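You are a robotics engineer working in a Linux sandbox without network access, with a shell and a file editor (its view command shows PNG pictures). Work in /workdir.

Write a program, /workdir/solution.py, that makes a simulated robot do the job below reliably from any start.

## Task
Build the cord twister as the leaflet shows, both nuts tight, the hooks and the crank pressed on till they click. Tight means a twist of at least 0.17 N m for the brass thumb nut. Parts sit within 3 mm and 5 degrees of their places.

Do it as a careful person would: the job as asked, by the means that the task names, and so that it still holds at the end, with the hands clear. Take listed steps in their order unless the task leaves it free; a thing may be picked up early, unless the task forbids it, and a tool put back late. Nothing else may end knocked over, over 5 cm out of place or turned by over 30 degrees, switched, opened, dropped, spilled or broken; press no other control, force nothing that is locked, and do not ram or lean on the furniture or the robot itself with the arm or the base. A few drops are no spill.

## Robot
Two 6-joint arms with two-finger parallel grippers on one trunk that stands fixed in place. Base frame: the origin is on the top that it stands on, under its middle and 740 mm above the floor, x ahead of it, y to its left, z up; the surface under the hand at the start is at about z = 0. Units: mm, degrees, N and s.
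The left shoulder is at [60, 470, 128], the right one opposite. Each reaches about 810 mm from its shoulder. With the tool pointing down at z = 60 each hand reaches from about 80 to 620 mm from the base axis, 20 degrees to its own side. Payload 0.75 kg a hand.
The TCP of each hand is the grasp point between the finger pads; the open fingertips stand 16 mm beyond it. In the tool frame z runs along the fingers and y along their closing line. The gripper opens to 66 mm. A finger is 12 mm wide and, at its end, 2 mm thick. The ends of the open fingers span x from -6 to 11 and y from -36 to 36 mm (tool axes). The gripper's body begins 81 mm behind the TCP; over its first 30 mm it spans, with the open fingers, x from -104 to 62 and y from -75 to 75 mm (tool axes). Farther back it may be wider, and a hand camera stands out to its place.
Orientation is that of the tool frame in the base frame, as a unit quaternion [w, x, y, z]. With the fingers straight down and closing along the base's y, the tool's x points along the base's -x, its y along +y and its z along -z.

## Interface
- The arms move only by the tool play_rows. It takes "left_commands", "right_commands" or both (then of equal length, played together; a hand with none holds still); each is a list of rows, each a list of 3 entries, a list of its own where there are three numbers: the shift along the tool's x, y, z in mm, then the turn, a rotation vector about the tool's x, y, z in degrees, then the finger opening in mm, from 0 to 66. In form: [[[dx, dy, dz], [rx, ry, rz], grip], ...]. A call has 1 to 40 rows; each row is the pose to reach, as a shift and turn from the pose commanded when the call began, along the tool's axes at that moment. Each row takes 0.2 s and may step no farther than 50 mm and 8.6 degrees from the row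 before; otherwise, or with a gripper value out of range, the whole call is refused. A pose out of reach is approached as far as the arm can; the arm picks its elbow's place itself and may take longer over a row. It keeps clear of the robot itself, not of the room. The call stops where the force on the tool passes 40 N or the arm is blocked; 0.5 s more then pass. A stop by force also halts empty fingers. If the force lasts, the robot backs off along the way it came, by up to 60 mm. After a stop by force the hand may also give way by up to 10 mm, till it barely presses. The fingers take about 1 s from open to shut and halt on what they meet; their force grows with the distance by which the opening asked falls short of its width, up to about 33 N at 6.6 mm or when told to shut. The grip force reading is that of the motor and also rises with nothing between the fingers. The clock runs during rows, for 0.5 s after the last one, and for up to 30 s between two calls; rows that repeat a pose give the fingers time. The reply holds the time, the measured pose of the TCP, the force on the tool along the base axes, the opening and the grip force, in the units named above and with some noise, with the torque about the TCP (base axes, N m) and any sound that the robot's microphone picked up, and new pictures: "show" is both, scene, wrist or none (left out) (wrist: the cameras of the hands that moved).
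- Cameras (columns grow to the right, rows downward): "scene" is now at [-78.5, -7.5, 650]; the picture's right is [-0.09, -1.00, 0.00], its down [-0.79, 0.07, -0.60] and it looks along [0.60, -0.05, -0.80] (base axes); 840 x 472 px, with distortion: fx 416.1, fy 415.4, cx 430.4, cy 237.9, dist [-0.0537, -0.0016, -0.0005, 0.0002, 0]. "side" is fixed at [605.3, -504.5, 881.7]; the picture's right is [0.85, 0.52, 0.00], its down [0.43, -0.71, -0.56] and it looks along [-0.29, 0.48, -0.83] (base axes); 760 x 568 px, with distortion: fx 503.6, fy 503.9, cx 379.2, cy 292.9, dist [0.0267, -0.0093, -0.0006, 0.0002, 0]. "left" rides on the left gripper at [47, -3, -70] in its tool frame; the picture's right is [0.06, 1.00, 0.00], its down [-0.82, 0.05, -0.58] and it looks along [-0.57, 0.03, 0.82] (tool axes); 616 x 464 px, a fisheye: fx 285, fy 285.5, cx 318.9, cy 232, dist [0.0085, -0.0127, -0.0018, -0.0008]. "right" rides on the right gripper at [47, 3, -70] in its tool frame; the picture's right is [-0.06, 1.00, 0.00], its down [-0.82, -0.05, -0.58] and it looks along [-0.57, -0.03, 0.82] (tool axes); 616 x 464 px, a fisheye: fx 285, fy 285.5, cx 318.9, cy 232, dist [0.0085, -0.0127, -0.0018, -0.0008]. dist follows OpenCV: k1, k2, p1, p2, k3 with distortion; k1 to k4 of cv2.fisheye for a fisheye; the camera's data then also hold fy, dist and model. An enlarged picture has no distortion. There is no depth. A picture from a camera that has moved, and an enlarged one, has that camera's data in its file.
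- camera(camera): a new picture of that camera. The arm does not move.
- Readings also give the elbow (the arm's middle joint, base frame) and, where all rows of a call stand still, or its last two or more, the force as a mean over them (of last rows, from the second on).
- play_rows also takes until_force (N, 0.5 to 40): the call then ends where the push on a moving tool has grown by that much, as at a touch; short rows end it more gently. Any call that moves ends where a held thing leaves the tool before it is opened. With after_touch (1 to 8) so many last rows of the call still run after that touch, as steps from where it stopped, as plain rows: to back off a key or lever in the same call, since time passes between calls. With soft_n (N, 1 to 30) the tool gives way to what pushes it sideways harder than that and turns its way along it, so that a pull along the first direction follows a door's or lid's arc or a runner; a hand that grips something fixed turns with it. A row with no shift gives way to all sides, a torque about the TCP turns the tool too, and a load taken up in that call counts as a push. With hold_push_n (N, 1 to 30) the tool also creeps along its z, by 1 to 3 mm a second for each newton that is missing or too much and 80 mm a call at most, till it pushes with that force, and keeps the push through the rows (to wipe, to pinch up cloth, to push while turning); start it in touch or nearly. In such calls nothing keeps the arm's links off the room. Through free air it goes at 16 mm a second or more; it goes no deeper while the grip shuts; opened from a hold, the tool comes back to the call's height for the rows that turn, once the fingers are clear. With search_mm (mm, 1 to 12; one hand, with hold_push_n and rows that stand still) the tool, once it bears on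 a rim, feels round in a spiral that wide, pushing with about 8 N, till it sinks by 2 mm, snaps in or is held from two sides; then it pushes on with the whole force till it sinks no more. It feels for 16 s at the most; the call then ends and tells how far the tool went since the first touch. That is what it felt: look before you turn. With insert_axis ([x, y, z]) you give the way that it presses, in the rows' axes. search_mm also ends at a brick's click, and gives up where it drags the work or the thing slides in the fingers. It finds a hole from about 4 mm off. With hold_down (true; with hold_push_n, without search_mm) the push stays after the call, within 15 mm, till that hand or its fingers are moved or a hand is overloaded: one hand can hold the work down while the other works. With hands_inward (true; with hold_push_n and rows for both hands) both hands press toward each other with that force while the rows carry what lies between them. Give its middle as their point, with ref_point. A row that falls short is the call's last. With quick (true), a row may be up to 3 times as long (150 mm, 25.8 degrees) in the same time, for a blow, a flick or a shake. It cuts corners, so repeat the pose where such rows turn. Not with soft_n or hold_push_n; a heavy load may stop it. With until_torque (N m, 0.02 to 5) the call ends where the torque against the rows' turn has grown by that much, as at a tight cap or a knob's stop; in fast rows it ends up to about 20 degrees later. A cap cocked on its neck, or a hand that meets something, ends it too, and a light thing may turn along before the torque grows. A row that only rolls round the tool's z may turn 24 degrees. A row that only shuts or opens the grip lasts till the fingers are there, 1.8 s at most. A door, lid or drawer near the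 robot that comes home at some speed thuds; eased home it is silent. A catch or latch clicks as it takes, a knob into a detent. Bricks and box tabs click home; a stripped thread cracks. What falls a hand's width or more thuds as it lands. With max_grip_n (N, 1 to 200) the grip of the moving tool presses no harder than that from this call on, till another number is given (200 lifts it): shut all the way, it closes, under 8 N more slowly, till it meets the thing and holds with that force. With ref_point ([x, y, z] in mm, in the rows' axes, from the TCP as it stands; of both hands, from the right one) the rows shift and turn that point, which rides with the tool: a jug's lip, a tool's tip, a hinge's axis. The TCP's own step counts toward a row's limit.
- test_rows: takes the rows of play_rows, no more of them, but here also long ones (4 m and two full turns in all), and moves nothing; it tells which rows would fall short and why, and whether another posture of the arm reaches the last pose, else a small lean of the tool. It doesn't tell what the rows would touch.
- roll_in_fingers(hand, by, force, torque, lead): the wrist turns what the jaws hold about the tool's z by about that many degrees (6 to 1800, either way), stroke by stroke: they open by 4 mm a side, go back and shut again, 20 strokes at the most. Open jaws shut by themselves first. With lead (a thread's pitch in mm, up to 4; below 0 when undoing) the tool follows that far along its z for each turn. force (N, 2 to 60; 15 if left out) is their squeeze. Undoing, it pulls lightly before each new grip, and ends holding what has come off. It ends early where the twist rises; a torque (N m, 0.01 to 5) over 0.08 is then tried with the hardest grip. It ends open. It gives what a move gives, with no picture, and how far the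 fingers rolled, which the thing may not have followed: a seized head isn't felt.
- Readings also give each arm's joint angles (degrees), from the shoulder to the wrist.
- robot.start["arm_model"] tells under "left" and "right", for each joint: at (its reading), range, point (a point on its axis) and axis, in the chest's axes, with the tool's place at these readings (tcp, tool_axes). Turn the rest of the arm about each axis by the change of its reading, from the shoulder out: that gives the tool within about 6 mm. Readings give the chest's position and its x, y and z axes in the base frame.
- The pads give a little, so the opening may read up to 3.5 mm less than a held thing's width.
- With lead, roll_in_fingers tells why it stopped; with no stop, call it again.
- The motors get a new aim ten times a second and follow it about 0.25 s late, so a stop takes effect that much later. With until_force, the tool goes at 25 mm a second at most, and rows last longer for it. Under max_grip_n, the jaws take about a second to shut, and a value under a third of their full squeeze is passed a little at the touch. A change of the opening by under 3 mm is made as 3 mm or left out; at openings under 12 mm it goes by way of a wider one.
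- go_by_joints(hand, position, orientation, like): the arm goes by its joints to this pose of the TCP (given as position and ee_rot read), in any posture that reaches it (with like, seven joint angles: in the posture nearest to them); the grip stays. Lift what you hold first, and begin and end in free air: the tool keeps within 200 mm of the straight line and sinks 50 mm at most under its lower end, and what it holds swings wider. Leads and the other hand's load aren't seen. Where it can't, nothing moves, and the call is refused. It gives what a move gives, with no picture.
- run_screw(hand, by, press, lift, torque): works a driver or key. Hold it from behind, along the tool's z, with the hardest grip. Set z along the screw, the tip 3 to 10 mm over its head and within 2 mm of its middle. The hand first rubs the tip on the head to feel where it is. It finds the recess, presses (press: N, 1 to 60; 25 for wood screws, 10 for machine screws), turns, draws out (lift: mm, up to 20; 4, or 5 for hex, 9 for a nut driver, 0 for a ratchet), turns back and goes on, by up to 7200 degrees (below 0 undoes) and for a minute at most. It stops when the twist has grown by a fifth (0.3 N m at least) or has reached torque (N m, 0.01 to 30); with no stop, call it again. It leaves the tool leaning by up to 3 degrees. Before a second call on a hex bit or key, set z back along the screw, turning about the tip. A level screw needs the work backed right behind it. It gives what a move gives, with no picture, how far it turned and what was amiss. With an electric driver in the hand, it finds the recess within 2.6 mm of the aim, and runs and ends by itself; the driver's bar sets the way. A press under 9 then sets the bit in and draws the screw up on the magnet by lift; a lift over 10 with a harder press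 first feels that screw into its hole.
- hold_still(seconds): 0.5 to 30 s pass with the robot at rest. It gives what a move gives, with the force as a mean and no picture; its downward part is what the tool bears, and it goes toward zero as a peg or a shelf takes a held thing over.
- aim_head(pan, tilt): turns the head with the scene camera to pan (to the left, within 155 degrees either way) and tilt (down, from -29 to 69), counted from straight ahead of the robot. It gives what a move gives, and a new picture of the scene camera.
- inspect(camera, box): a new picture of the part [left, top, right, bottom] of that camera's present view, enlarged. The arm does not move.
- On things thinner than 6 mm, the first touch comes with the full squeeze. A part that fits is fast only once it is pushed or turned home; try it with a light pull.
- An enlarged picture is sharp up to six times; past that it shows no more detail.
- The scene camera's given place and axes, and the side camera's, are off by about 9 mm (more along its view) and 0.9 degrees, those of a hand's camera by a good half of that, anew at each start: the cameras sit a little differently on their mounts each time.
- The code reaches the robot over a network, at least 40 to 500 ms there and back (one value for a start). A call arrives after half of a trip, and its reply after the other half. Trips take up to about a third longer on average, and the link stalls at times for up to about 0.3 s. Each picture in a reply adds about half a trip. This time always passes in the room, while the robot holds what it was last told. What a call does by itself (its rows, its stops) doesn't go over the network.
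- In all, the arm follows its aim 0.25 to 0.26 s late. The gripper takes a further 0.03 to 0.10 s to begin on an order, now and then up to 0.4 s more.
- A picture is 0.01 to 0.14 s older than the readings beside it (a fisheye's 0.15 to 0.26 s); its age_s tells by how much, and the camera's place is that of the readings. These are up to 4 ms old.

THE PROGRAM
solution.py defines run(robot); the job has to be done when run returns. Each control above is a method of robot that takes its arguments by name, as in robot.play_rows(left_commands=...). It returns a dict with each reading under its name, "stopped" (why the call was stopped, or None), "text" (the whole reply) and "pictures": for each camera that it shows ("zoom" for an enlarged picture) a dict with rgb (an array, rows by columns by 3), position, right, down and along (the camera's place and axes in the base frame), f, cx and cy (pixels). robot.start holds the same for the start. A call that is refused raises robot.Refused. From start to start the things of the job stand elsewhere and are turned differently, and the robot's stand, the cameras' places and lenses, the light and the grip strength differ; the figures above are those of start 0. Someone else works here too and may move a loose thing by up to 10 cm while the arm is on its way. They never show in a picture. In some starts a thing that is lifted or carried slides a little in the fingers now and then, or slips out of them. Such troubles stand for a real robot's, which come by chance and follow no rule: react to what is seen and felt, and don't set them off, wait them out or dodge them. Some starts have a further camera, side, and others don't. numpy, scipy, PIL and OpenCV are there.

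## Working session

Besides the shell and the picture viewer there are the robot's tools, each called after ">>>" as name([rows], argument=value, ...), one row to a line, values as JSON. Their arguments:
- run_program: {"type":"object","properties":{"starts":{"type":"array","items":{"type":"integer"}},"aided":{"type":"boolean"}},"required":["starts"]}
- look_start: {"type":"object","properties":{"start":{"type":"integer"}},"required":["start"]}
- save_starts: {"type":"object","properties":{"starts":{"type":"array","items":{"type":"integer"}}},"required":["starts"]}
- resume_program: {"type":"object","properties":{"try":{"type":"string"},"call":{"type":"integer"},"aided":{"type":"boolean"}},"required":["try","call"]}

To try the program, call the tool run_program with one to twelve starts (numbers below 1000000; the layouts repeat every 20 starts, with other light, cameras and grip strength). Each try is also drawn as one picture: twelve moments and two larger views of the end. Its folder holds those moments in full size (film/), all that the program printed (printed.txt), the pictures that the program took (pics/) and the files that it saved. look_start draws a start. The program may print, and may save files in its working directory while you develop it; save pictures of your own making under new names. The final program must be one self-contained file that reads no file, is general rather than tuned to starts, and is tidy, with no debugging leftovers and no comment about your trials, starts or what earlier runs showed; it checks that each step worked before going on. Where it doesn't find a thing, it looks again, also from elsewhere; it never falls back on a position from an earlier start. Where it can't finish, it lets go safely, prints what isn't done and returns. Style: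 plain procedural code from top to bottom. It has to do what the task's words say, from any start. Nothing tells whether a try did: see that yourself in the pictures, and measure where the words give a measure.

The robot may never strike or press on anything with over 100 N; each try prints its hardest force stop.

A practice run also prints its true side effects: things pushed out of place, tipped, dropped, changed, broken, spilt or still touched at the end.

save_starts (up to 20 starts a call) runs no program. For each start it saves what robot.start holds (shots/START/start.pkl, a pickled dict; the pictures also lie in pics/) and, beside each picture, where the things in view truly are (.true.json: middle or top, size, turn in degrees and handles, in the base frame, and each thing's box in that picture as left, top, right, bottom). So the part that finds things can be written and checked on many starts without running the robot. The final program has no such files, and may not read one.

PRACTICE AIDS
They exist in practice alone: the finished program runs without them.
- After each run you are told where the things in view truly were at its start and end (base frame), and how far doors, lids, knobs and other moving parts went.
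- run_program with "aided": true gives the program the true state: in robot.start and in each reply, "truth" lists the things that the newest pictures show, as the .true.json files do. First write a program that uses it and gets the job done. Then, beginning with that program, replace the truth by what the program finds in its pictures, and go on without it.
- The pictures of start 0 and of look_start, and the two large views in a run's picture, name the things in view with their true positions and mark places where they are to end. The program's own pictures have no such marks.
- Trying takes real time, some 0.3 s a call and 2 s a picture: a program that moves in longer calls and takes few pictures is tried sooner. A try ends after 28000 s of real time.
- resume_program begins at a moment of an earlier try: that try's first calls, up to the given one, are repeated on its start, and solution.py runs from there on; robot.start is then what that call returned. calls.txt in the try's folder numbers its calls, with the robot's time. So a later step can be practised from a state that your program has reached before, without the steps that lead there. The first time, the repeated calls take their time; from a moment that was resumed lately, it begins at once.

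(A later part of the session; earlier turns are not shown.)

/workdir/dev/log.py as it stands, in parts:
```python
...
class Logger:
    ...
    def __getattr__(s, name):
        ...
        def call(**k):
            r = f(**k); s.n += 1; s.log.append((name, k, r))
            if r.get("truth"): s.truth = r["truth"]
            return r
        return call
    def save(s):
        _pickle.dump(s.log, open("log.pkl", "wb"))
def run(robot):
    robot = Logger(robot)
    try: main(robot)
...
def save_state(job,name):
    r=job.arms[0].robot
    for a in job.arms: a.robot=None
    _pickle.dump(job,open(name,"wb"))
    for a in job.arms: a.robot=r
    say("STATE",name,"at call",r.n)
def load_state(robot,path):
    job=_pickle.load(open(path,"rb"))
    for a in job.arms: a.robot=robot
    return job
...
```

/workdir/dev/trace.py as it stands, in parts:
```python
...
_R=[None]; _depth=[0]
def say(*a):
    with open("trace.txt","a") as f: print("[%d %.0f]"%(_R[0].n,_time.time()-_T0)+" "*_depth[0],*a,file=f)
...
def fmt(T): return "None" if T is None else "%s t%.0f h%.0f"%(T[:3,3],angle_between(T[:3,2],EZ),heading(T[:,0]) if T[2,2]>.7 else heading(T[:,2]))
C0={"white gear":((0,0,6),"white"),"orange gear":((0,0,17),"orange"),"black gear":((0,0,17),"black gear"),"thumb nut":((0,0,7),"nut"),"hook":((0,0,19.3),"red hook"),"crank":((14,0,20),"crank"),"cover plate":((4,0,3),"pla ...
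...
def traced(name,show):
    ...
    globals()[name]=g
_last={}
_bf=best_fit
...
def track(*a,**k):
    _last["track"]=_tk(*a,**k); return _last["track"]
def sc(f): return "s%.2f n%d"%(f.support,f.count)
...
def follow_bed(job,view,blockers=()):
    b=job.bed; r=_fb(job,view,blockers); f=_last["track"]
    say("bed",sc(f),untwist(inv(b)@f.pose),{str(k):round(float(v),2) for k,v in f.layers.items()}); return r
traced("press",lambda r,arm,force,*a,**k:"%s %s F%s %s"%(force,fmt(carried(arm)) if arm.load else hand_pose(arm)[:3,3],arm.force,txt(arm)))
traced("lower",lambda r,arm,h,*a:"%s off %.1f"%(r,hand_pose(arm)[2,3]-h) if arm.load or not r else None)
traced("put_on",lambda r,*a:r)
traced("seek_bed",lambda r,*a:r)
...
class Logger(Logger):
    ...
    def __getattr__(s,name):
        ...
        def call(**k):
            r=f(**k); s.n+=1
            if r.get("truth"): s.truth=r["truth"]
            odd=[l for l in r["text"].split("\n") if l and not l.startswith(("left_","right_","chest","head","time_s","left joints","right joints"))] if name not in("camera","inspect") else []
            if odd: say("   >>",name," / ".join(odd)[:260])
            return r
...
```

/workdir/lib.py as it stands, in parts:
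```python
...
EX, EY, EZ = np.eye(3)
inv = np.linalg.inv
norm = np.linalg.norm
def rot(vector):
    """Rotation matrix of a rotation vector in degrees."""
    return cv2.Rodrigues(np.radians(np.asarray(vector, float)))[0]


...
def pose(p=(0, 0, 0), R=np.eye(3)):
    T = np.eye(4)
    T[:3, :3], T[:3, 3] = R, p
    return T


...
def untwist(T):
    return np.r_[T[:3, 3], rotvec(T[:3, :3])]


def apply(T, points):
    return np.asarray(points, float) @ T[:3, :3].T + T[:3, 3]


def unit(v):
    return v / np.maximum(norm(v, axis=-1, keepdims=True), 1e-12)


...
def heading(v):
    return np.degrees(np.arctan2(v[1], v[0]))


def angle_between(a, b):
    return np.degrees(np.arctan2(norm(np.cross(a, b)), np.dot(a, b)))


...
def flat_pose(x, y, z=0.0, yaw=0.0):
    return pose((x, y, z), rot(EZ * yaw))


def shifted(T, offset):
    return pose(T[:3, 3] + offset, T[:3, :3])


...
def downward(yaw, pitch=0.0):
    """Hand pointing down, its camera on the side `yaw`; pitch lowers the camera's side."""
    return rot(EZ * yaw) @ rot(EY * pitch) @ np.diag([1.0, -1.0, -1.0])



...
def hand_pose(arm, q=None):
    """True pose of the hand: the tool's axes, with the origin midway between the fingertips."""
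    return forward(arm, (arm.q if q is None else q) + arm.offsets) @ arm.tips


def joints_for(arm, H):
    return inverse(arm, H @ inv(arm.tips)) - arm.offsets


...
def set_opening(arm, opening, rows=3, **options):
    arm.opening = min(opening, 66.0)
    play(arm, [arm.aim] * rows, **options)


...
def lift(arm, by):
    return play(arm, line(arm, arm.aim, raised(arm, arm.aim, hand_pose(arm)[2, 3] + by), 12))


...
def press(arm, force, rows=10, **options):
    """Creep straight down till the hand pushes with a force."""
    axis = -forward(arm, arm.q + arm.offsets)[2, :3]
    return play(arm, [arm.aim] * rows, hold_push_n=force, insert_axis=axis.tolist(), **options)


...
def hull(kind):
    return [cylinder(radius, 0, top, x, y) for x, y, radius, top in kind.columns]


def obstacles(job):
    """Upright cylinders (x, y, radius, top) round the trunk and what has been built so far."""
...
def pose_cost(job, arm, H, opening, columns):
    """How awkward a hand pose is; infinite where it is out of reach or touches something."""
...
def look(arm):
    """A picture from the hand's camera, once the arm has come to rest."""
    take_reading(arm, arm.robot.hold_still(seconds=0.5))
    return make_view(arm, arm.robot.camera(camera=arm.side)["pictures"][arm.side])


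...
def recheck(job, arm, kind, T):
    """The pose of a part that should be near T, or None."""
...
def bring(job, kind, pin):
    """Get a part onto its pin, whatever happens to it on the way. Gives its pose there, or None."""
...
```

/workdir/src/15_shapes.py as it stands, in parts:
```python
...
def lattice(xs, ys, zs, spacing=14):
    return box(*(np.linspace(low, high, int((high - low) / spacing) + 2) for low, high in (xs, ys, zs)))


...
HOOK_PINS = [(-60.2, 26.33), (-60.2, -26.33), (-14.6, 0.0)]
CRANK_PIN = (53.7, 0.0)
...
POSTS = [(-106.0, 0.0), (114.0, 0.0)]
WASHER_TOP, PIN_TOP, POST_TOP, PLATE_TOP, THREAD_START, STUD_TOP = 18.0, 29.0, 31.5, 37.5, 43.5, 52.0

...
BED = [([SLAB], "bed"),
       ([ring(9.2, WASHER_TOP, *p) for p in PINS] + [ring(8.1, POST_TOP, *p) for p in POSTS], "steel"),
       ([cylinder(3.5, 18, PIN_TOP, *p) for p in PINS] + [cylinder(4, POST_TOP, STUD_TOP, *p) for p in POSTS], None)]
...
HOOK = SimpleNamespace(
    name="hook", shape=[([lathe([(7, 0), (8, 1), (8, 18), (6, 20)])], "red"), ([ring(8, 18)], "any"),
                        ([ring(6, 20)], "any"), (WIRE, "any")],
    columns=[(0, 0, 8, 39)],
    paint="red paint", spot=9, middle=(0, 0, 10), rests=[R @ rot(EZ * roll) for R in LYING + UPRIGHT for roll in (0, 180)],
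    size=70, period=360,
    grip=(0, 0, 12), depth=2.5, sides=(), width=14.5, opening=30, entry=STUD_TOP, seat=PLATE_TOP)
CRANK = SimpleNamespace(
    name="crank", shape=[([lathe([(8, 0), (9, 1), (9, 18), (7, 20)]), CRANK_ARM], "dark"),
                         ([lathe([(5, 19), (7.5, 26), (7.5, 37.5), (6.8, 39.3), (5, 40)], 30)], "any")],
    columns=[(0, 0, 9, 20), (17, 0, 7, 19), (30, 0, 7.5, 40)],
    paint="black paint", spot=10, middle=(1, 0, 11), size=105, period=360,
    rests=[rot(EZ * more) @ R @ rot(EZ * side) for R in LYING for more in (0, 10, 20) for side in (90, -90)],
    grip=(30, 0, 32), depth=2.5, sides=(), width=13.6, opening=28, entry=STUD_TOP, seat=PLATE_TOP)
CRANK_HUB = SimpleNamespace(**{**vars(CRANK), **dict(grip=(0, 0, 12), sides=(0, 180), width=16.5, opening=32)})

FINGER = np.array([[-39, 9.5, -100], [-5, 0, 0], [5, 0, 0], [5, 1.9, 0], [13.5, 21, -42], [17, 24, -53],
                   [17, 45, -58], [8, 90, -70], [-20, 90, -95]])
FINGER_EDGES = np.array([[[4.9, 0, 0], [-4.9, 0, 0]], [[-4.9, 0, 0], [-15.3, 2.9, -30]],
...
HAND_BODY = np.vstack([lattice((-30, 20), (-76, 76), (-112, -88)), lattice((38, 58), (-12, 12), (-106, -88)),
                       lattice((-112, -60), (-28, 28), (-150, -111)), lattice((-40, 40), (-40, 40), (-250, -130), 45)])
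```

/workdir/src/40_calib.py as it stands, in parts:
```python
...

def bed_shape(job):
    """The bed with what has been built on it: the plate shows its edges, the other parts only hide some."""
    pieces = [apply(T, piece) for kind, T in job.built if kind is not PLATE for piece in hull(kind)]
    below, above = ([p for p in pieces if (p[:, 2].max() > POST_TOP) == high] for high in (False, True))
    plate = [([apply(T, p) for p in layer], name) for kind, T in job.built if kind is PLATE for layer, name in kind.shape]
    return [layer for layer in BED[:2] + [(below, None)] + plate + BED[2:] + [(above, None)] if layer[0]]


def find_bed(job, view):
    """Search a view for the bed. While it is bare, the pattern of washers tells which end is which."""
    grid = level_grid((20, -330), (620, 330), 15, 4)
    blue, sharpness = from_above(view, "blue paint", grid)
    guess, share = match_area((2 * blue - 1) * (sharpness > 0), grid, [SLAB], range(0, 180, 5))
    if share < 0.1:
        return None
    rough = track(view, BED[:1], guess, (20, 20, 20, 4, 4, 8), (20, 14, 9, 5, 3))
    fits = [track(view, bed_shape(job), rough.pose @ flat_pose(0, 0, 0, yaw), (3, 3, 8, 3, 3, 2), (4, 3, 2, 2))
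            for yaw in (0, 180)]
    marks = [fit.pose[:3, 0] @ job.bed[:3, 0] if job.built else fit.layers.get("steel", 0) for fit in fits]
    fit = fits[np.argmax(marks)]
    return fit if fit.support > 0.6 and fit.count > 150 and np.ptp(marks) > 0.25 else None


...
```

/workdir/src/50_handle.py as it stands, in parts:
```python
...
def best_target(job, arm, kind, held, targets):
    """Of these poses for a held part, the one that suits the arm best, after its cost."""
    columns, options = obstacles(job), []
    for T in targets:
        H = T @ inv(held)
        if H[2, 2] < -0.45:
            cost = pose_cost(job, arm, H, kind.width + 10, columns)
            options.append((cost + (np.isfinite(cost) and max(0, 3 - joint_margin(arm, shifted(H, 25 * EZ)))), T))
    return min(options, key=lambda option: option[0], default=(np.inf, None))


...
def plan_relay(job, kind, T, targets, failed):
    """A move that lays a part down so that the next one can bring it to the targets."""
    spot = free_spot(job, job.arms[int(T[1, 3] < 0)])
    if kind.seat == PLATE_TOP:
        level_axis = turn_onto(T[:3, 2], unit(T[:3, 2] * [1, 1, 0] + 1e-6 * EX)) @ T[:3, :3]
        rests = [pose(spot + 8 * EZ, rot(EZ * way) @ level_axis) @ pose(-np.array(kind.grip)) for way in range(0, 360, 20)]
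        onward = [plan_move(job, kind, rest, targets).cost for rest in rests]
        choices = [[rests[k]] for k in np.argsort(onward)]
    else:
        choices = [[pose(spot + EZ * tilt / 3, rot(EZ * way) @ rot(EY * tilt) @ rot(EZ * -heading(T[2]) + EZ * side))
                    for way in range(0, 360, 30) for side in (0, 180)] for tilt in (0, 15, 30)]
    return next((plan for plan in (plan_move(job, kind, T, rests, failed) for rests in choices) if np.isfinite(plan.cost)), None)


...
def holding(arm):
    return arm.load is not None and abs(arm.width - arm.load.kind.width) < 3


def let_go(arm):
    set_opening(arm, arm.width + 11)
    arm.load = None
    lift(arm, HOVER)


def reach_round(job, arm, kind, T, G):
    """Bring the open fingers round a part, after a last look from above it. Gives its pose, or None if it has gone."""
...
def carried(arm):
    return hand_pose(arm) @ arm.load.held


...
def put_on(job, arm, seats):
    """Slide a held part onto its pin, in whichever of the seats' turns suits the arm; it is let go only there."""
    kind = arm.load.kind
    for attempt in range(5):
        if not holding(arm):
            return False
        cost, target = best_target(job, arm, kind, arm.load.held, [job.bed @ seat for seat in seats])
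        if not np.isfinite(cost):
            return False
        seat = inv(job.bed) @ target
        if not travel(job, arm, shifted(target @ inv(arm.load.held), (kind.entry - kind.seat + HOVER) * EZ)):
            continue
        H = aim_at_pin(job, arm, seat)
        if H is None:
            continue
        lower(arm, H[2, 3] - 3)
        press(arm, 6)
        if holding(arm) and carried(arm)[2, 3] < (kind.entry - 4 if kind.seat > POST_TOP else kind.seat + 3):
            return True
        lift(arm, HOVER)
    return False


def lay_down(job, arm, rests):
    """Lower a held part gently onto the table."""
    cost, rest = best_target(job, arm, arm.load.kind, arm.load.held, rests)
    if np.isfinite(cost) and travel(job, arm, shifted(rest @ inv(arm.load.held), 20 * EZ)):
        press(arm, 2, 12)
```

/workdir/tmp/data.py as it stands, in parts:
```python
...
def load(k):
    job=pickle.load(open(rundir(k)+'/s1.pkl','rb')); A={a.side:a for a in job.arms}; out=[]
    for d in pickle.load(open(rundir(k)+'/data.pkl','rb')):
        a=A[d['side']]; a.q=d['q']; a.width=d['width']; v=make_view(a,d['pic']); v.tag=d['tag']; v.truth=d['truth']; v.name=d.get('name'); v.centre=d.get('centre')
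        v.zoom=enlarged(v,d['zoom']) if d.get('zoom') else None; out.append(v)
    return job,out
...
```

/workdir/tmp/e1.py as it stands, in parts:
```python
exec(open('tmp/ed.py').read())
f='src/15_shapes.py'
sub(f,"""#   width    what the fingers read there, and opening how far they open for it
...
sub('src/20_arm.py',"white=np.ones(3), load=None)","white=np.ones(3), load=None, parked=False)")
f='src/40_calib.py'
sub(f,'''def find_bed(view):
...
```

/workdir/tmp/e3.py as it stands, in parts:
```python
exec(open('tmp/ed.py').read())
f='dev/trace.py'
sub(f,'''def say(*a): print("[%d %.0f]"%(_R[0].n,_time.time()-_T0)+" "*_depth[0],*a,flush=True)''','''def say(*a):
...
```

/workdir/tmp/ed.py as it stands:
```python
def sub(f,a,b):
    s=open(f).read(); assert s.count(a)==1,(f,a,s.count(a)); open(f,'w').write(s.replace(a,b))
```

View /workdir/tmp/m.png

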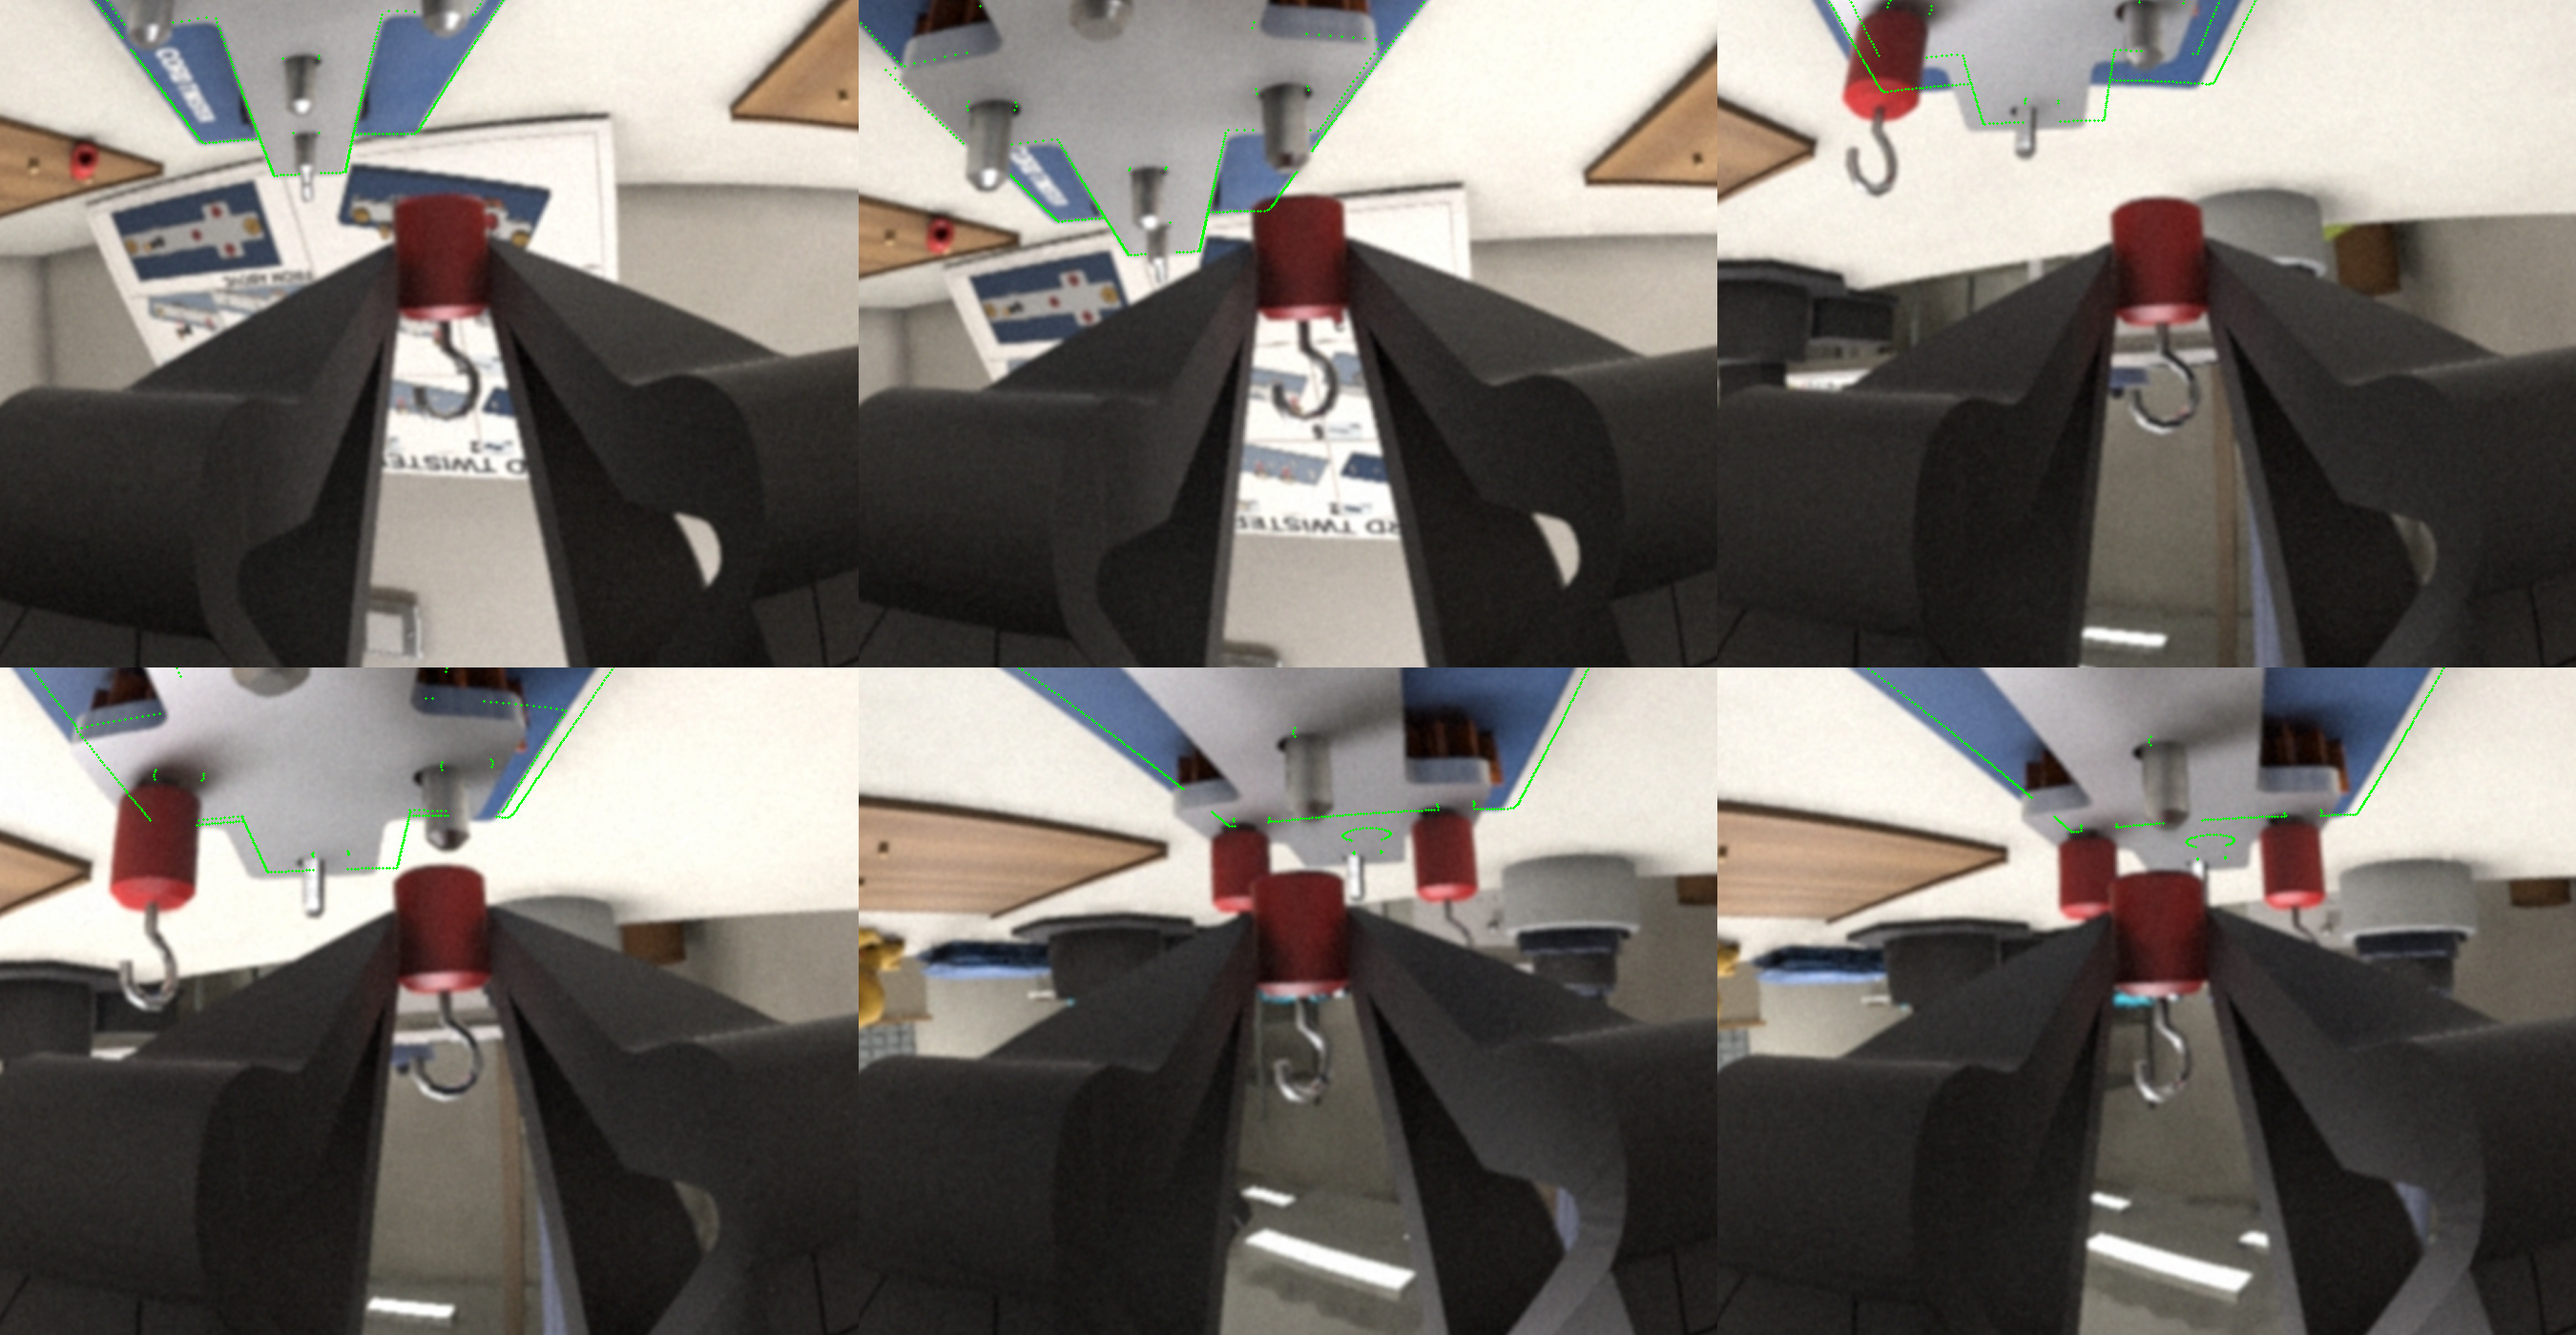

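```bash
cd /workdir && cat > tmp/e4.py <<'E'
exec(open('tmp/ed.py').read())
f='src/15_shapes.py'
s=open(f).read()
s=s.replace("entry=STUD_TOP, seat=PLATE_TOP)","entry=STUD_TOP, seat=CLICKED)")
s=s[:s.index("CRANK_HUB =")]+s[s.index("\nFINGER = "):]
open(f,'w').write(s)
sub(f,"WASHER_TOP, PIN_TOP, POST_TOP, PLATE_TOP, THREAD_START, STUD_TOP = 18.0, 29.0, 31.5, 37.5, 43.5, 52.0","WASHER_TOP, PIN_TOP, POST_TOP, PLATE_TOP, CLICKED, THREAD_START, STUD_TOP = 18.0, 29.0, 31.5, 37.5, 40.5, 43.5, 52.0")
sub(f,"lattice((-112, -60), (-28, 28), (-150, -111)),","lattice((-116, -40), (-36, 36), (-150, -104), 20),")
f='src/40_calib.py'
s=open(f).read(); a=s.index("def bed_shape"); b=s.index("def find_bed")
s=s[:a]+s[b:]
s=s.replace("track(view, bed_shape(job), rough.pose @ flat_pose(0, 0, 0, yaw), (3, 3, 8, 3, 3, 2), (4, 3, 2, 2))","track(view, bed_shape(job), rough.pose @ flat_pose(0, 0, 0, yaw), (3, 3, 8, 3, 3, 2), (4, 3, 2, 2))")
s=s[:a]+'''def bed_shape(job):
    """The bed's shape, with the parts that have been built on it hiding some of its edges."""
    return BED + [([apply(T, piece) for piece in hull(kind)], None) for kind, T in job.built]


'''+s[a:]
open(f,'w').write(s)
f='src/50_handle.py'
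sub(f,'''        if H[2, 2] < -0.45:
            cost = pose_cost(job, arm, H, kind.width + 10, columns)
''','''        if H[2, 2] < -0.55 and H[2, 0] > -0.65:
            cost = pose_cost(job, arm, H, kind.width + 10, columns) + 10 * max(0, -0.2 - H[2, 0])
''')
sub(f,"    if kind.seat == PLATE_TOP:","    if kind.seat == CLICKED:")
sub(f,'''        press(arm, 6)
        if holding(arm) and carried(arm)[2, 3] < (kind.entry - 4 if kind.seat > POST_TOP else kind.seat + 3):
            return True
''','''        for search in ({}, {"search_mm": 4}):
            press(arm, 5, **search)
            if not holding(arm):
                return False
            if carried(arm)[2, 3] < kind.seat + 4:
                return True
''')
sub(f,'''        press(arm, 2, 12)
''','''        lower(arm, (rest @ inv(arm.load.held))[2, 3], 1.0)
''')
f='dev/trace.py'
sub(f,'''            if r.get("truth"): s.truth=r["truth"]
''','''            if r.get("truth"):
                s.truth=r["truth"]
                for t in s.truth:
                    if t["name"].endswith(("bed","board","leaflet")):
                        key=(t["name"],t["centre"][1]>0 and "board" in t["name"]); now=np.r_[t["centre"][:2],t["yaw"]*2]; was=_seen.setdefault(key,now)
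                        if norm(now-was)>2.5: say("!! MOVED",t["name"],now-was); _seen[key]=now
''')
sub(f,"_last={}","_last={}; _seen={}")
sub(f,'''    say("bed",sc(f),untwist(inv(b)@f.pose),{str(k):round(float(v),2) for k,v in f.layers.items()}); return r''','''    d=untwist(inv(b)@f.pose)
    if f.support<.85 or f.count<100 or norm(d[:2])>1.2: say("bed",sc(f),d)
    return r''')
sub(f,'''traced("put_on"''','''_pl=play
def play(arm,aims,**o):
    r=_pl(arm,aims,**o)
    if len(aims) and not o and np.abs(arm.aim-aims[-1]).max()>.01: say("   >> cut short",arm.side,arm.q.round(),(arm.q-aims[-1]).round(1))
    return r
traced("put_on"''')
E
./py tmp/e4.py
cat > src/65_press.py <<'E'


# ---------------------------------------------------------------- pressing home

def from_the_top(job, point, yaws, opening):
    """The arm and the hand pose, as upright as the reach allows, that best bring the fingertips to a point."""
    columns, options = obstacles(job), []
    for arm in job.arms:
        sideways = unit(np.cross(point - arm.points[1], EZ))
        for yaw in yaws:
            for lean in (0, 4, 8, 12, 16, 22):
                H = pose(point, rot(sideways * lean) @ downward(yaw))
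                options.append((pose_cost(job, arm, H, opening, columns) + lean / 2 - joints_for(arm, H)[2] / 100, arm, H))
    cost, arm, H = min(options, key=lambda option: option[0])
    return (arm, H) if np.isfinite(cost) else (None, None)
E
cat > dev/t13.py <<'E'
STATE="/workdir/runs/023_start0/s7.pkl"
def rel(kind):
    r=_R[0]; a=[t for t in r.truth if C0[kind.name][1] in t["name"] and t["centre"][2]>50]; g=[t for t in r.truth if "gear" in t["name"] and "white" not in t["name"]]
    return [(np.array(t["centre"])-min((x["centre"] for x in g),key=lambda c:norm(np.array(c[:2])-t["centre"][:2]),default=0),t["tilt"]) for t in a]
_lo=lower
def lower(arm,*a):
    r=_lo(arm,*a)
    if arm.load and hand_pose(arm)[2,3]>40: look(arm); say("contact",fmt(carried(arm)),rel(arm.load.kind))
    return r
def press_test(job,kind,T):
    arm,H=from_the_top(job,apply(T,[0,0,20]),heading(T[:,0])+np.array([90,270]),16)
    say("press plan",arm.side,joints_for(arm,H))
    k=SimpleNamespace(**{**vars(kind),**dict(grip=(0,0,20),opening=16)})
    T=reach_round(job,arm,k,T,shifted(H,4*EZ))
    set_opening(arm,5,5); say("w",arm.width,arm.reply[arm.side+"_grasp_force"]); look(arm)
    for F in (10,16,22,30):
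        press(arm,F); c="snap" in arm.reply["text"]; q=arm.q.copy(); look(arm); say(arm.force,arm.q-q,arm.width,angle_between(hand_pose(arm)[:3,2],-EZ),rel(kind))
        if c: break
    lift(arm,3); let_go(arm); recheck(job,arm,kind,T); say(rel(kind))
def main(robot):
    job=load_state(robot,STATE)
    for i,(kind,pin) in enumerate([(HOOK,p) for p in HOOK_PINS]+[(CRANK,CRANK_PIN)]):
        T=bring(job,kind,pin)
        if T is None: return
        save_state(job,"h%d.pkl"%i)
        press_test(job,kind,T)
        job.built.append((kind,flat_pose(*pin,kind.seat)))
E
./build.sh dev/log.py dev/trace.py dev/t13.py
```

```text
(no output)
```

>>> resume_program(try="023_start0", call=416, aided=true)

```text
start 0: the program ran to its end; ended at 1387 s after 328 calls; force stops 0; side effects: none; picture: runs/025_start0/film.png
truly, at the start (base frame, mm): cord twister bed middle [339.0, -14.0, 26.0], turned -25.0 degrees; plain white gear middle [384.0, 183.0, 12.0], turned -176.0 degrees; plain white gear middle [309.0, 225.0, 12.0], turned 8.0 degrees; orange hook gear middle [427.0, 367.0, 23.0], turned -110.0 degrees; orange hook gear middle [442.0, 144.0, 20.0], turned -16.0 degrees; orange hook gear middle [413.0, 285.0, 23.0], turned -134.0 degrees; large black gear middle [304.0, 360.0, 23.0], turned 26.0 degrees; cover plate middle [333.0, -371.0, 17.0], turned -5.0 degrees; brass thumb nut middle [410.0, -314.0, 13.0], turned 80.0 degrees; brass thumb nut middle [330.0, -268.0, 13.0], turned -156.0 degrees; red hook middle [306.0, -214.0, 14.0], turned -167.0 degrees; red hook middle [415.0, -196.0, 14.0], turned 34.0 degrees; red hook middle [381.0, -264.0, 14.0], turned 108.0 degrees; black crank middle [229.0, -248.0, 14.0], turned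 91.0 degrees; parts board middle [339.0, -302.0, 10.0], turned -95.0 degrees; leaflet middle [617.0, -117.0, 133.0], turned -87.0 degrees
truly, at the end (base frame, mm): cord twister bed middle [339.0, -14.0, 26.0], turned -25.0 degrees; plain white gear middle [353.0, -21.0, 24.0], turned 170.0 degrees; orange hook gear middle [295.0, 36.0, 35.0], turned -145.0 degrees; orange hook gear middle [273.0, -12.0, 35.0], turned 2.0 degrees; orange hook gear middle [326.0, -8.0, 35.0], turned -177.0 degrees; large black gear middle [387.0, -37.0, 35.0], turned -7.0 degrees; cover plate middle [342.0, -16.0, 34.0], turned -25.0 degrees; brass thumb nut middle [410.0, -314.0, 13.0], turned 80.0 degrees; brass thumb nut middle [330.0, -268.0, 13.0], turned -156.0 degrees; red hook middle [273.0, -12.0, 60.0], turned 21.0 degrees; red hook middle [326.0, -8.0, 60.0], turned -164.0 degrees; red hook middle [295.0, 36.0, 60.0], turned 111.0 degrees; black crank middle [376.0, -46.0, 60.0], turned -141.0 degrees; leaflet middle [617.0, -117.0, 133.0], turned -87.0 degrees; yellow t-shirt middle [362.0, 591.0, 32.0], its own corners (two of the hem, then the upper outer ends) [[441.0, 596.0, 1.0], [369.0, 587.0, 1.0], [312.0, 689.0, 1.0], [417.0, 514.0, 1.0]], the middle of its top edge [278.0, 614.0, 5.0], 20% lying open; parts board middle [339.0, -302.0, 10.0], turned -95.0 degrees
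```

```bash
cd /workdir && wc -l runs/025_start0/trace.txt; grep -v " find \| lower \|STATE" runs/025_start0/trace.txt | sed 's/array//g' | cut -c1-170 | head -120
```

```text
107 runs/025_start0/trace.txt
[7 9]   fit_part hook s0.84 n130 [ 363.2 -273.1   14.4] t90 h18 | err [ 0.6 -3.2  0.5] true t90 y108.0
[7 9]  plan_move none
[10 14]  plan_relay 7.3 right yaw198 pitch-10 q[ 32.  21. 103.   2.  66.  12.]
[21 32]   reach_round s0.76 n136 moved [ 0.2 -0.   0.2] grip-in-hand [-0.3  0.1 -4.3] F[-0.7 -1.1 -2. ]
[23 35]  pick True w14.7
[32 52]  fit_part hook s0.86 n124 [ 270.  -127.5    8.7] t92 h139 | err [ 3.5 -1.7  0.1] true t90 y-132.0
[32 52]  plan_move 11.8 left yaw139 pitch45 q[ 79.  42.  79. -53.  36.  76.]
[45 77]   reach_round s0.81 n141 moved [-0.2  1.1 -0. ] grip-in-hand [-0.4 -0.7 -2.2] F[ 1.1 -6.4 -4.5]
[47 80]  pick True w14.7
[52 91]   load s0.84 n97 [ 0.6  0.3 -3.1] turn [-1.9  0.4  1.5] [298.3  29.3  94. ] t2 h32 | err [ 4.  -3.2  1.3] true t2 y111.0
[60 111]   load s0.86 n94 [ 0.3  0.3 -2.6] turn [-2.5 -0.1  2.3] [300.9  30.   67.9] t2 h28 | err [ 3.8 -2.4  1.2] true t2 y111.0
[66 125]   load s0.85 n96 [ 0.1  0.4 -2.3] turn [-4.3  0.3  4.1] [300.8  30.8  66.6] t1 h22 | err [ 4.5 -2.7 -0.1] true t1 y111.0
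[71 133]   contact [300.2  33.   51.1] t1 h22 [(([ 0., -1., 35.]), 1)]
[72 140]   press 5 [300.2  32.1  42.2] t1 h22 F[ 0.2 -4.8 11.5] 
[72 140]  put_on True
[79 150]  fit_part hook s0.88 n137 [300.   33.1  42.5] t0 h17 | err [ 3.9 -1.8  0.8] true t0 y111.0
[79 150] bring ==== hook [-59.9  26.   42.5] t0 h43
[79 150] press plan left [ 60.8  32.7  71.2  -0.   78.8 -13.1]
[91 166] reach_round s0.86 n138 moved [0.2 0.1 0.2] grip-in-hand [0.2 0.7 1. ] F[ 3.5 -2.7 -2.1]
[92 167] w 5.5 0.0
[95 174] press 10 [301.2  30.5  63.1] F[ 1.7 -4.7 13.2] 
[97 178] [ 2.2 -4.  13.3] [ 0. -0. -0. -0. -0.  0.] 5.5 1.7801978968453986 [(([ 1., -1., 26.]), 3)]
[98 185] press 16 [301.7  29.9  63.2] F[ 0.2 -1.6 18.1] 
[99 188]    >> hold_still heard: snap
[100 189] [-0.2  0.  16. ] [ 0.   0.   0.1  0.  -0.1  0. ] 5.5 2.5085336637240134 [(([ 1., -2., 25.]), 5)]
[101 196] press 22 [301.9  28.5  62.8] F[-1.2  0.2 24.2] 
[103 200] [-0.8  0.1 23.9] [-0.  -0.   0.  -0.  -0.1 -0. ] 5.5 3.242389429253268 [(([ 2., -3., 25.]), 7)]
[104 207] press 30 [302.6  26.3  63.2] F[-0.1  0.7 32.6] 
[106 211] [-1.  -0.4 33.4] [-0. -0. -0.  0. -0. -0.] 5.5 4.288025038816281 [(([ 2., -4., 25.]), 12)]
[113 227] fit_part hook s0.86 n131 [300.5  34.3  41.5] t2 h25 | err [ 4.1 -1.3  0.8] true t2 y111.0
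[113 227] [(([ 1.,  0., 25.]), 2)]
[122 242]   fit_part hook s0.89 n131 [ 312.7 -235.1   14. ] t91 h104 | err [ 1.9 -2.4 -0.4] true t90 y-167.0
[122 242]  plan_move 10.1 right yaw104 pitch45 q[ 62.  32.  96. -29.  88. 147.]
[135 262]   reach_round s0.86 n160 moved [-0.2 -0.2  1.2] grip-in-hand [ 0.3 -0.1 -2.8] F[ 1.5  3.4 -0.6]
[137 265]  pick True w14.7
[142 278]   load s0.80 n85 [ 0.1  0.2 -2.6] turn [0.2 0.2 0.3] [279.9 -13.   88.3] t1 h-56 | err [ 3.6 -2.2 -0.4] true t1 y24.0
[148 291]   load s0.80 n88 [ 0.2  0.2 -2.7] turn [-0.9 -0.1  0.9] [277.2 -13.   60.7] t1 h-57 | err [ 3.1 -2.3  0. ] true t1 y24.0
[153 301]   contact [276.5 -15.2  49. ] t1 h-57 [(([ 0.,  0., 33.]), 1), (([ 0.,  1., 25.]), 0)]
[154 309]   press 5 [277.2 -13.5  42.1] t0 h-57 F[-2.5 -2.5  9. ] 
[154 309]  put_on True
[161 319]  fit_part hook s0.88 n146 [276.8 -13.5  42.1] t0 h-71 | err [ 2.8 -1.7  0.4] true t0 y23.0
[161 319] bring ==== hook [-60.5 -25.7  42.1] t0 h-46
[161 319] press plan right [65.1 33.8 69.5 -0.5 76.5 45.3]
[171 334] reach_round s0.92 n160 moved [0.1 0.1 0.5] grip-in-hand [-0.2  1.   4.2] F[-2.6 -3.6 -2.9]
[172 335] w 5.3 0.1
[175 343] press 10 [279.3 -10.5  64.2] F[ 1.2  2.1 12.8] 
[177 347] [ 0.9  1.9 12. ] [0. 0. 0. 0. 0. 0.] 5.8 1.8253080141500753 [(([ 1.,  1., 26.]), 3), (([ 0.,  1., 25.]), 0)]
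[178 354]     >> play_rows heard: snap
[178 354] press 16 [280.1  -9.2  63.8] F[ 1.4  3.4 18.7] 
[180 358] [ 0.4  1.3 19. ] [-0.  -0.   0.   0.  -0.1 -0. ] 6.0 2.696776186941945 [(([ 1.,  3., 25.]), 7), (([ 0.,  0., 25.]), 0)]
[187 371] fit_part hook s0.87 n151 [276.7 -14.2  41. ] t0 h-65 | err [ 3.6 -2.2  0.3] true t0 y21.0
[187 371] [(([ 0.,  0., 25.]), 0), (([ 0.,  0., 25.]), 0)]
[194 382]   fit_part hook s0.97 n139 [ 405.2 -182.9   14.5] t90 h-56 | err [ 1.1 -2.8  0.4] true t90 y34.0
[194 382]  plan_move 10.1 right yaw-56 pitch45 q[  21.   35.   91.   45.   74. -126.]
[205 401]   reach_round s0.76 n145 moved [-0.4 -0.1  0.3] grip-in-hand [-1.1  0.  -2.3] F[-2.6 -0.4 -1.6]
[207 404]  pick True w15.0
[212 418]   load s0.82 n91 [-0.4  0.2 -2.9] turn [ 0.6  0.4 -1.5] [333.9 -10.8  89.1] t1 h111 | err [ 3.6 -3.1  0.4] true t0 y-163.0
[218 436]   load s0.82 n87 [-0.3  0.1 -3. ] turn [-0.6  0.2  0.6] [330.8  -9.2  62.7] t1 h110 | err [ 3.5 -2.5  1. ] true t1 y-163.0
[223 444]   contact [329.3 -10.8  47.7] t1 h110 [(([ 0.,  0., 25.]), 0), (([ 0.,  0., 31.]), 1), (([ 0.,  0., 25.]), 0)]
[224 451]   press 5 [330.3  -8.5  43.1] t0 h110 F[-0.5 -2.6  8.5] 
[224 451]  put_on True
[230 462]  fit_part hook s0.85 n135 [329.3 -10.3  42.7] t0 h104 | err [ 3.3 -2.4  1. ] true t0 y-163.0
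[230 462] bring ==== hook [-15.    0.5  42.7] t0 h130
[230 462] press plan right [60.2 40.1 58.2 -0.5 81.5 44.7]
[240 476] reach_round s0.82 n134 moved [-0.2  0.4  0.2] grip-in-hand [ 0.6 -0.7  4.7] F[3.7 7.5 0.2]
[241 477] w 5.8 0.1
[244 485] press 10 [330.5  -7.3  64.2] F[ 4.4  7.7 12.5] 
[246 489] [ 3.8  6.7 14. ] [0. 0. 0. 0. 0. 0.] 6.2 1.5490462058720338 [(([ 0.,  0., 25.]), 0), (([ 0.,  1., 26.]), 2), (([ 0.,  0., 25.]), 0)]
[247 496]     >> play_rows heard: snap
[247 496] press 16 [331.1  -6.   63.8] F[ 0.9  1.3 19.1] 
[249 500] [ 0.7  3.  18.6] [-0.  -0.   0.  -0.  -0.1 -0. ] 6.2 2.4812780749745156 [(([ 0.,  0., 25.]), 0), (([ 1.,  2., 25.]), 6), (([ 0.,  0., 25.]), 0)]
[256 515] fit_part hook s0.86 n144 [329.  -10.7  41.4] t0 h98 | err [ 2.9 -2.8  0.7] true t0 y-164.0
[256 515] [(([ 0.,  0., 25.]), 0), (([ 0.,  0., 25.]), 0), (([ 0.,  0., 25.]), 0)]
[263 527]   fit_part crank s0.76 n111 [ 210.  -263.    13.8] t89 h1 | err [ 0.9 -0.7 -0.4] true t89 y91.0
[263 527]  plan_move 10.1 right yaw1 pitch45 q[  37.   27.  106.   24.   86. -155.]
[276 549]   reach_round s0.76 n82 moved [ 0.4 -0.7  1.1] grip-in-hand [-0.2 -0.4 -3. ] F[-1.8 -1.2 -0.9]
[278 552]  pick True w13.3
[283 565]   load s0.97 n32 [-0.1  0.1 -2.8] turn [-1.2 -1.2  0.9] [394.2 -43.1  86. ] t2 h-132 | err [ 3.1 -3.2  0.9] true t2 y-132.0
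[288 578]   load s0.91 n29 [ 0.1  0.2 -3.1] turn [-0.6  0.3  0.3] [391.  -39.2  60.7] t1 h-133 | err [ 3.1 -2.8  1.4] true t1 y-132.0
[294 590]   contact [389.7 -40.9  45.9] t0 h-133 [(([-10., -11.,  30.]), 1)]
[295 597]   press 5 [391.2 -38.8  42.4] t1 h-133 F[ 3.5 -0.2  9.9] 
[295 597]  put_on True
[301 610]  fit_part crank s0.96 n108 [391.4 -39.8  40.7] t1 h-141 | err [ 3.2 -2.6 -0.5] true t0 y-141.0
[301 610] bring ==== crank [54.1  0.8 40.7] t1 h-116
[301 610] press plan right [ 53.6  42.4  54.4  -0.6  83.  -76.2]
[312 626] reach_round s0.84 n103 moved [-0.6 -0.4  0.4] grip-in-hand [-0.2 -0.1  3.9] F[ 5.8  8.4 -2.5]
[313 627] w 4.4 0.0
[316 634] press 10 [392.8 -38.5  64.1] F[ 4.   6.8 13.1] 
[318 638] [ 5.2  6.7 12.9] [ 0.  -0.   0.  -0.  -0.1  0. ] 4.8 2.0280595836497466 [(([-10.,  -8.,  27.]), 3)]
[319 645]     >> play_rows heard: snap
[319 645] press 16 [393.9 -37.9  63.6] F[ 0.2  0.4 17.5] 
[321 648] [ 0.1  0.5 19. ] [-0.  0. -0.  0. -0. -0.] 5.3 2.9447675191172458 [(([-9., -8., 26.]), 5)]
[328 659] fit_part crank s0.98 n110 [391.  -39.9  39.8] t1 h-141 | err [ 3.9 -2.8 -0.3] true t0 y-141.0
[328 659] [(([-11.,  -9.,  25.]), 0)]
```

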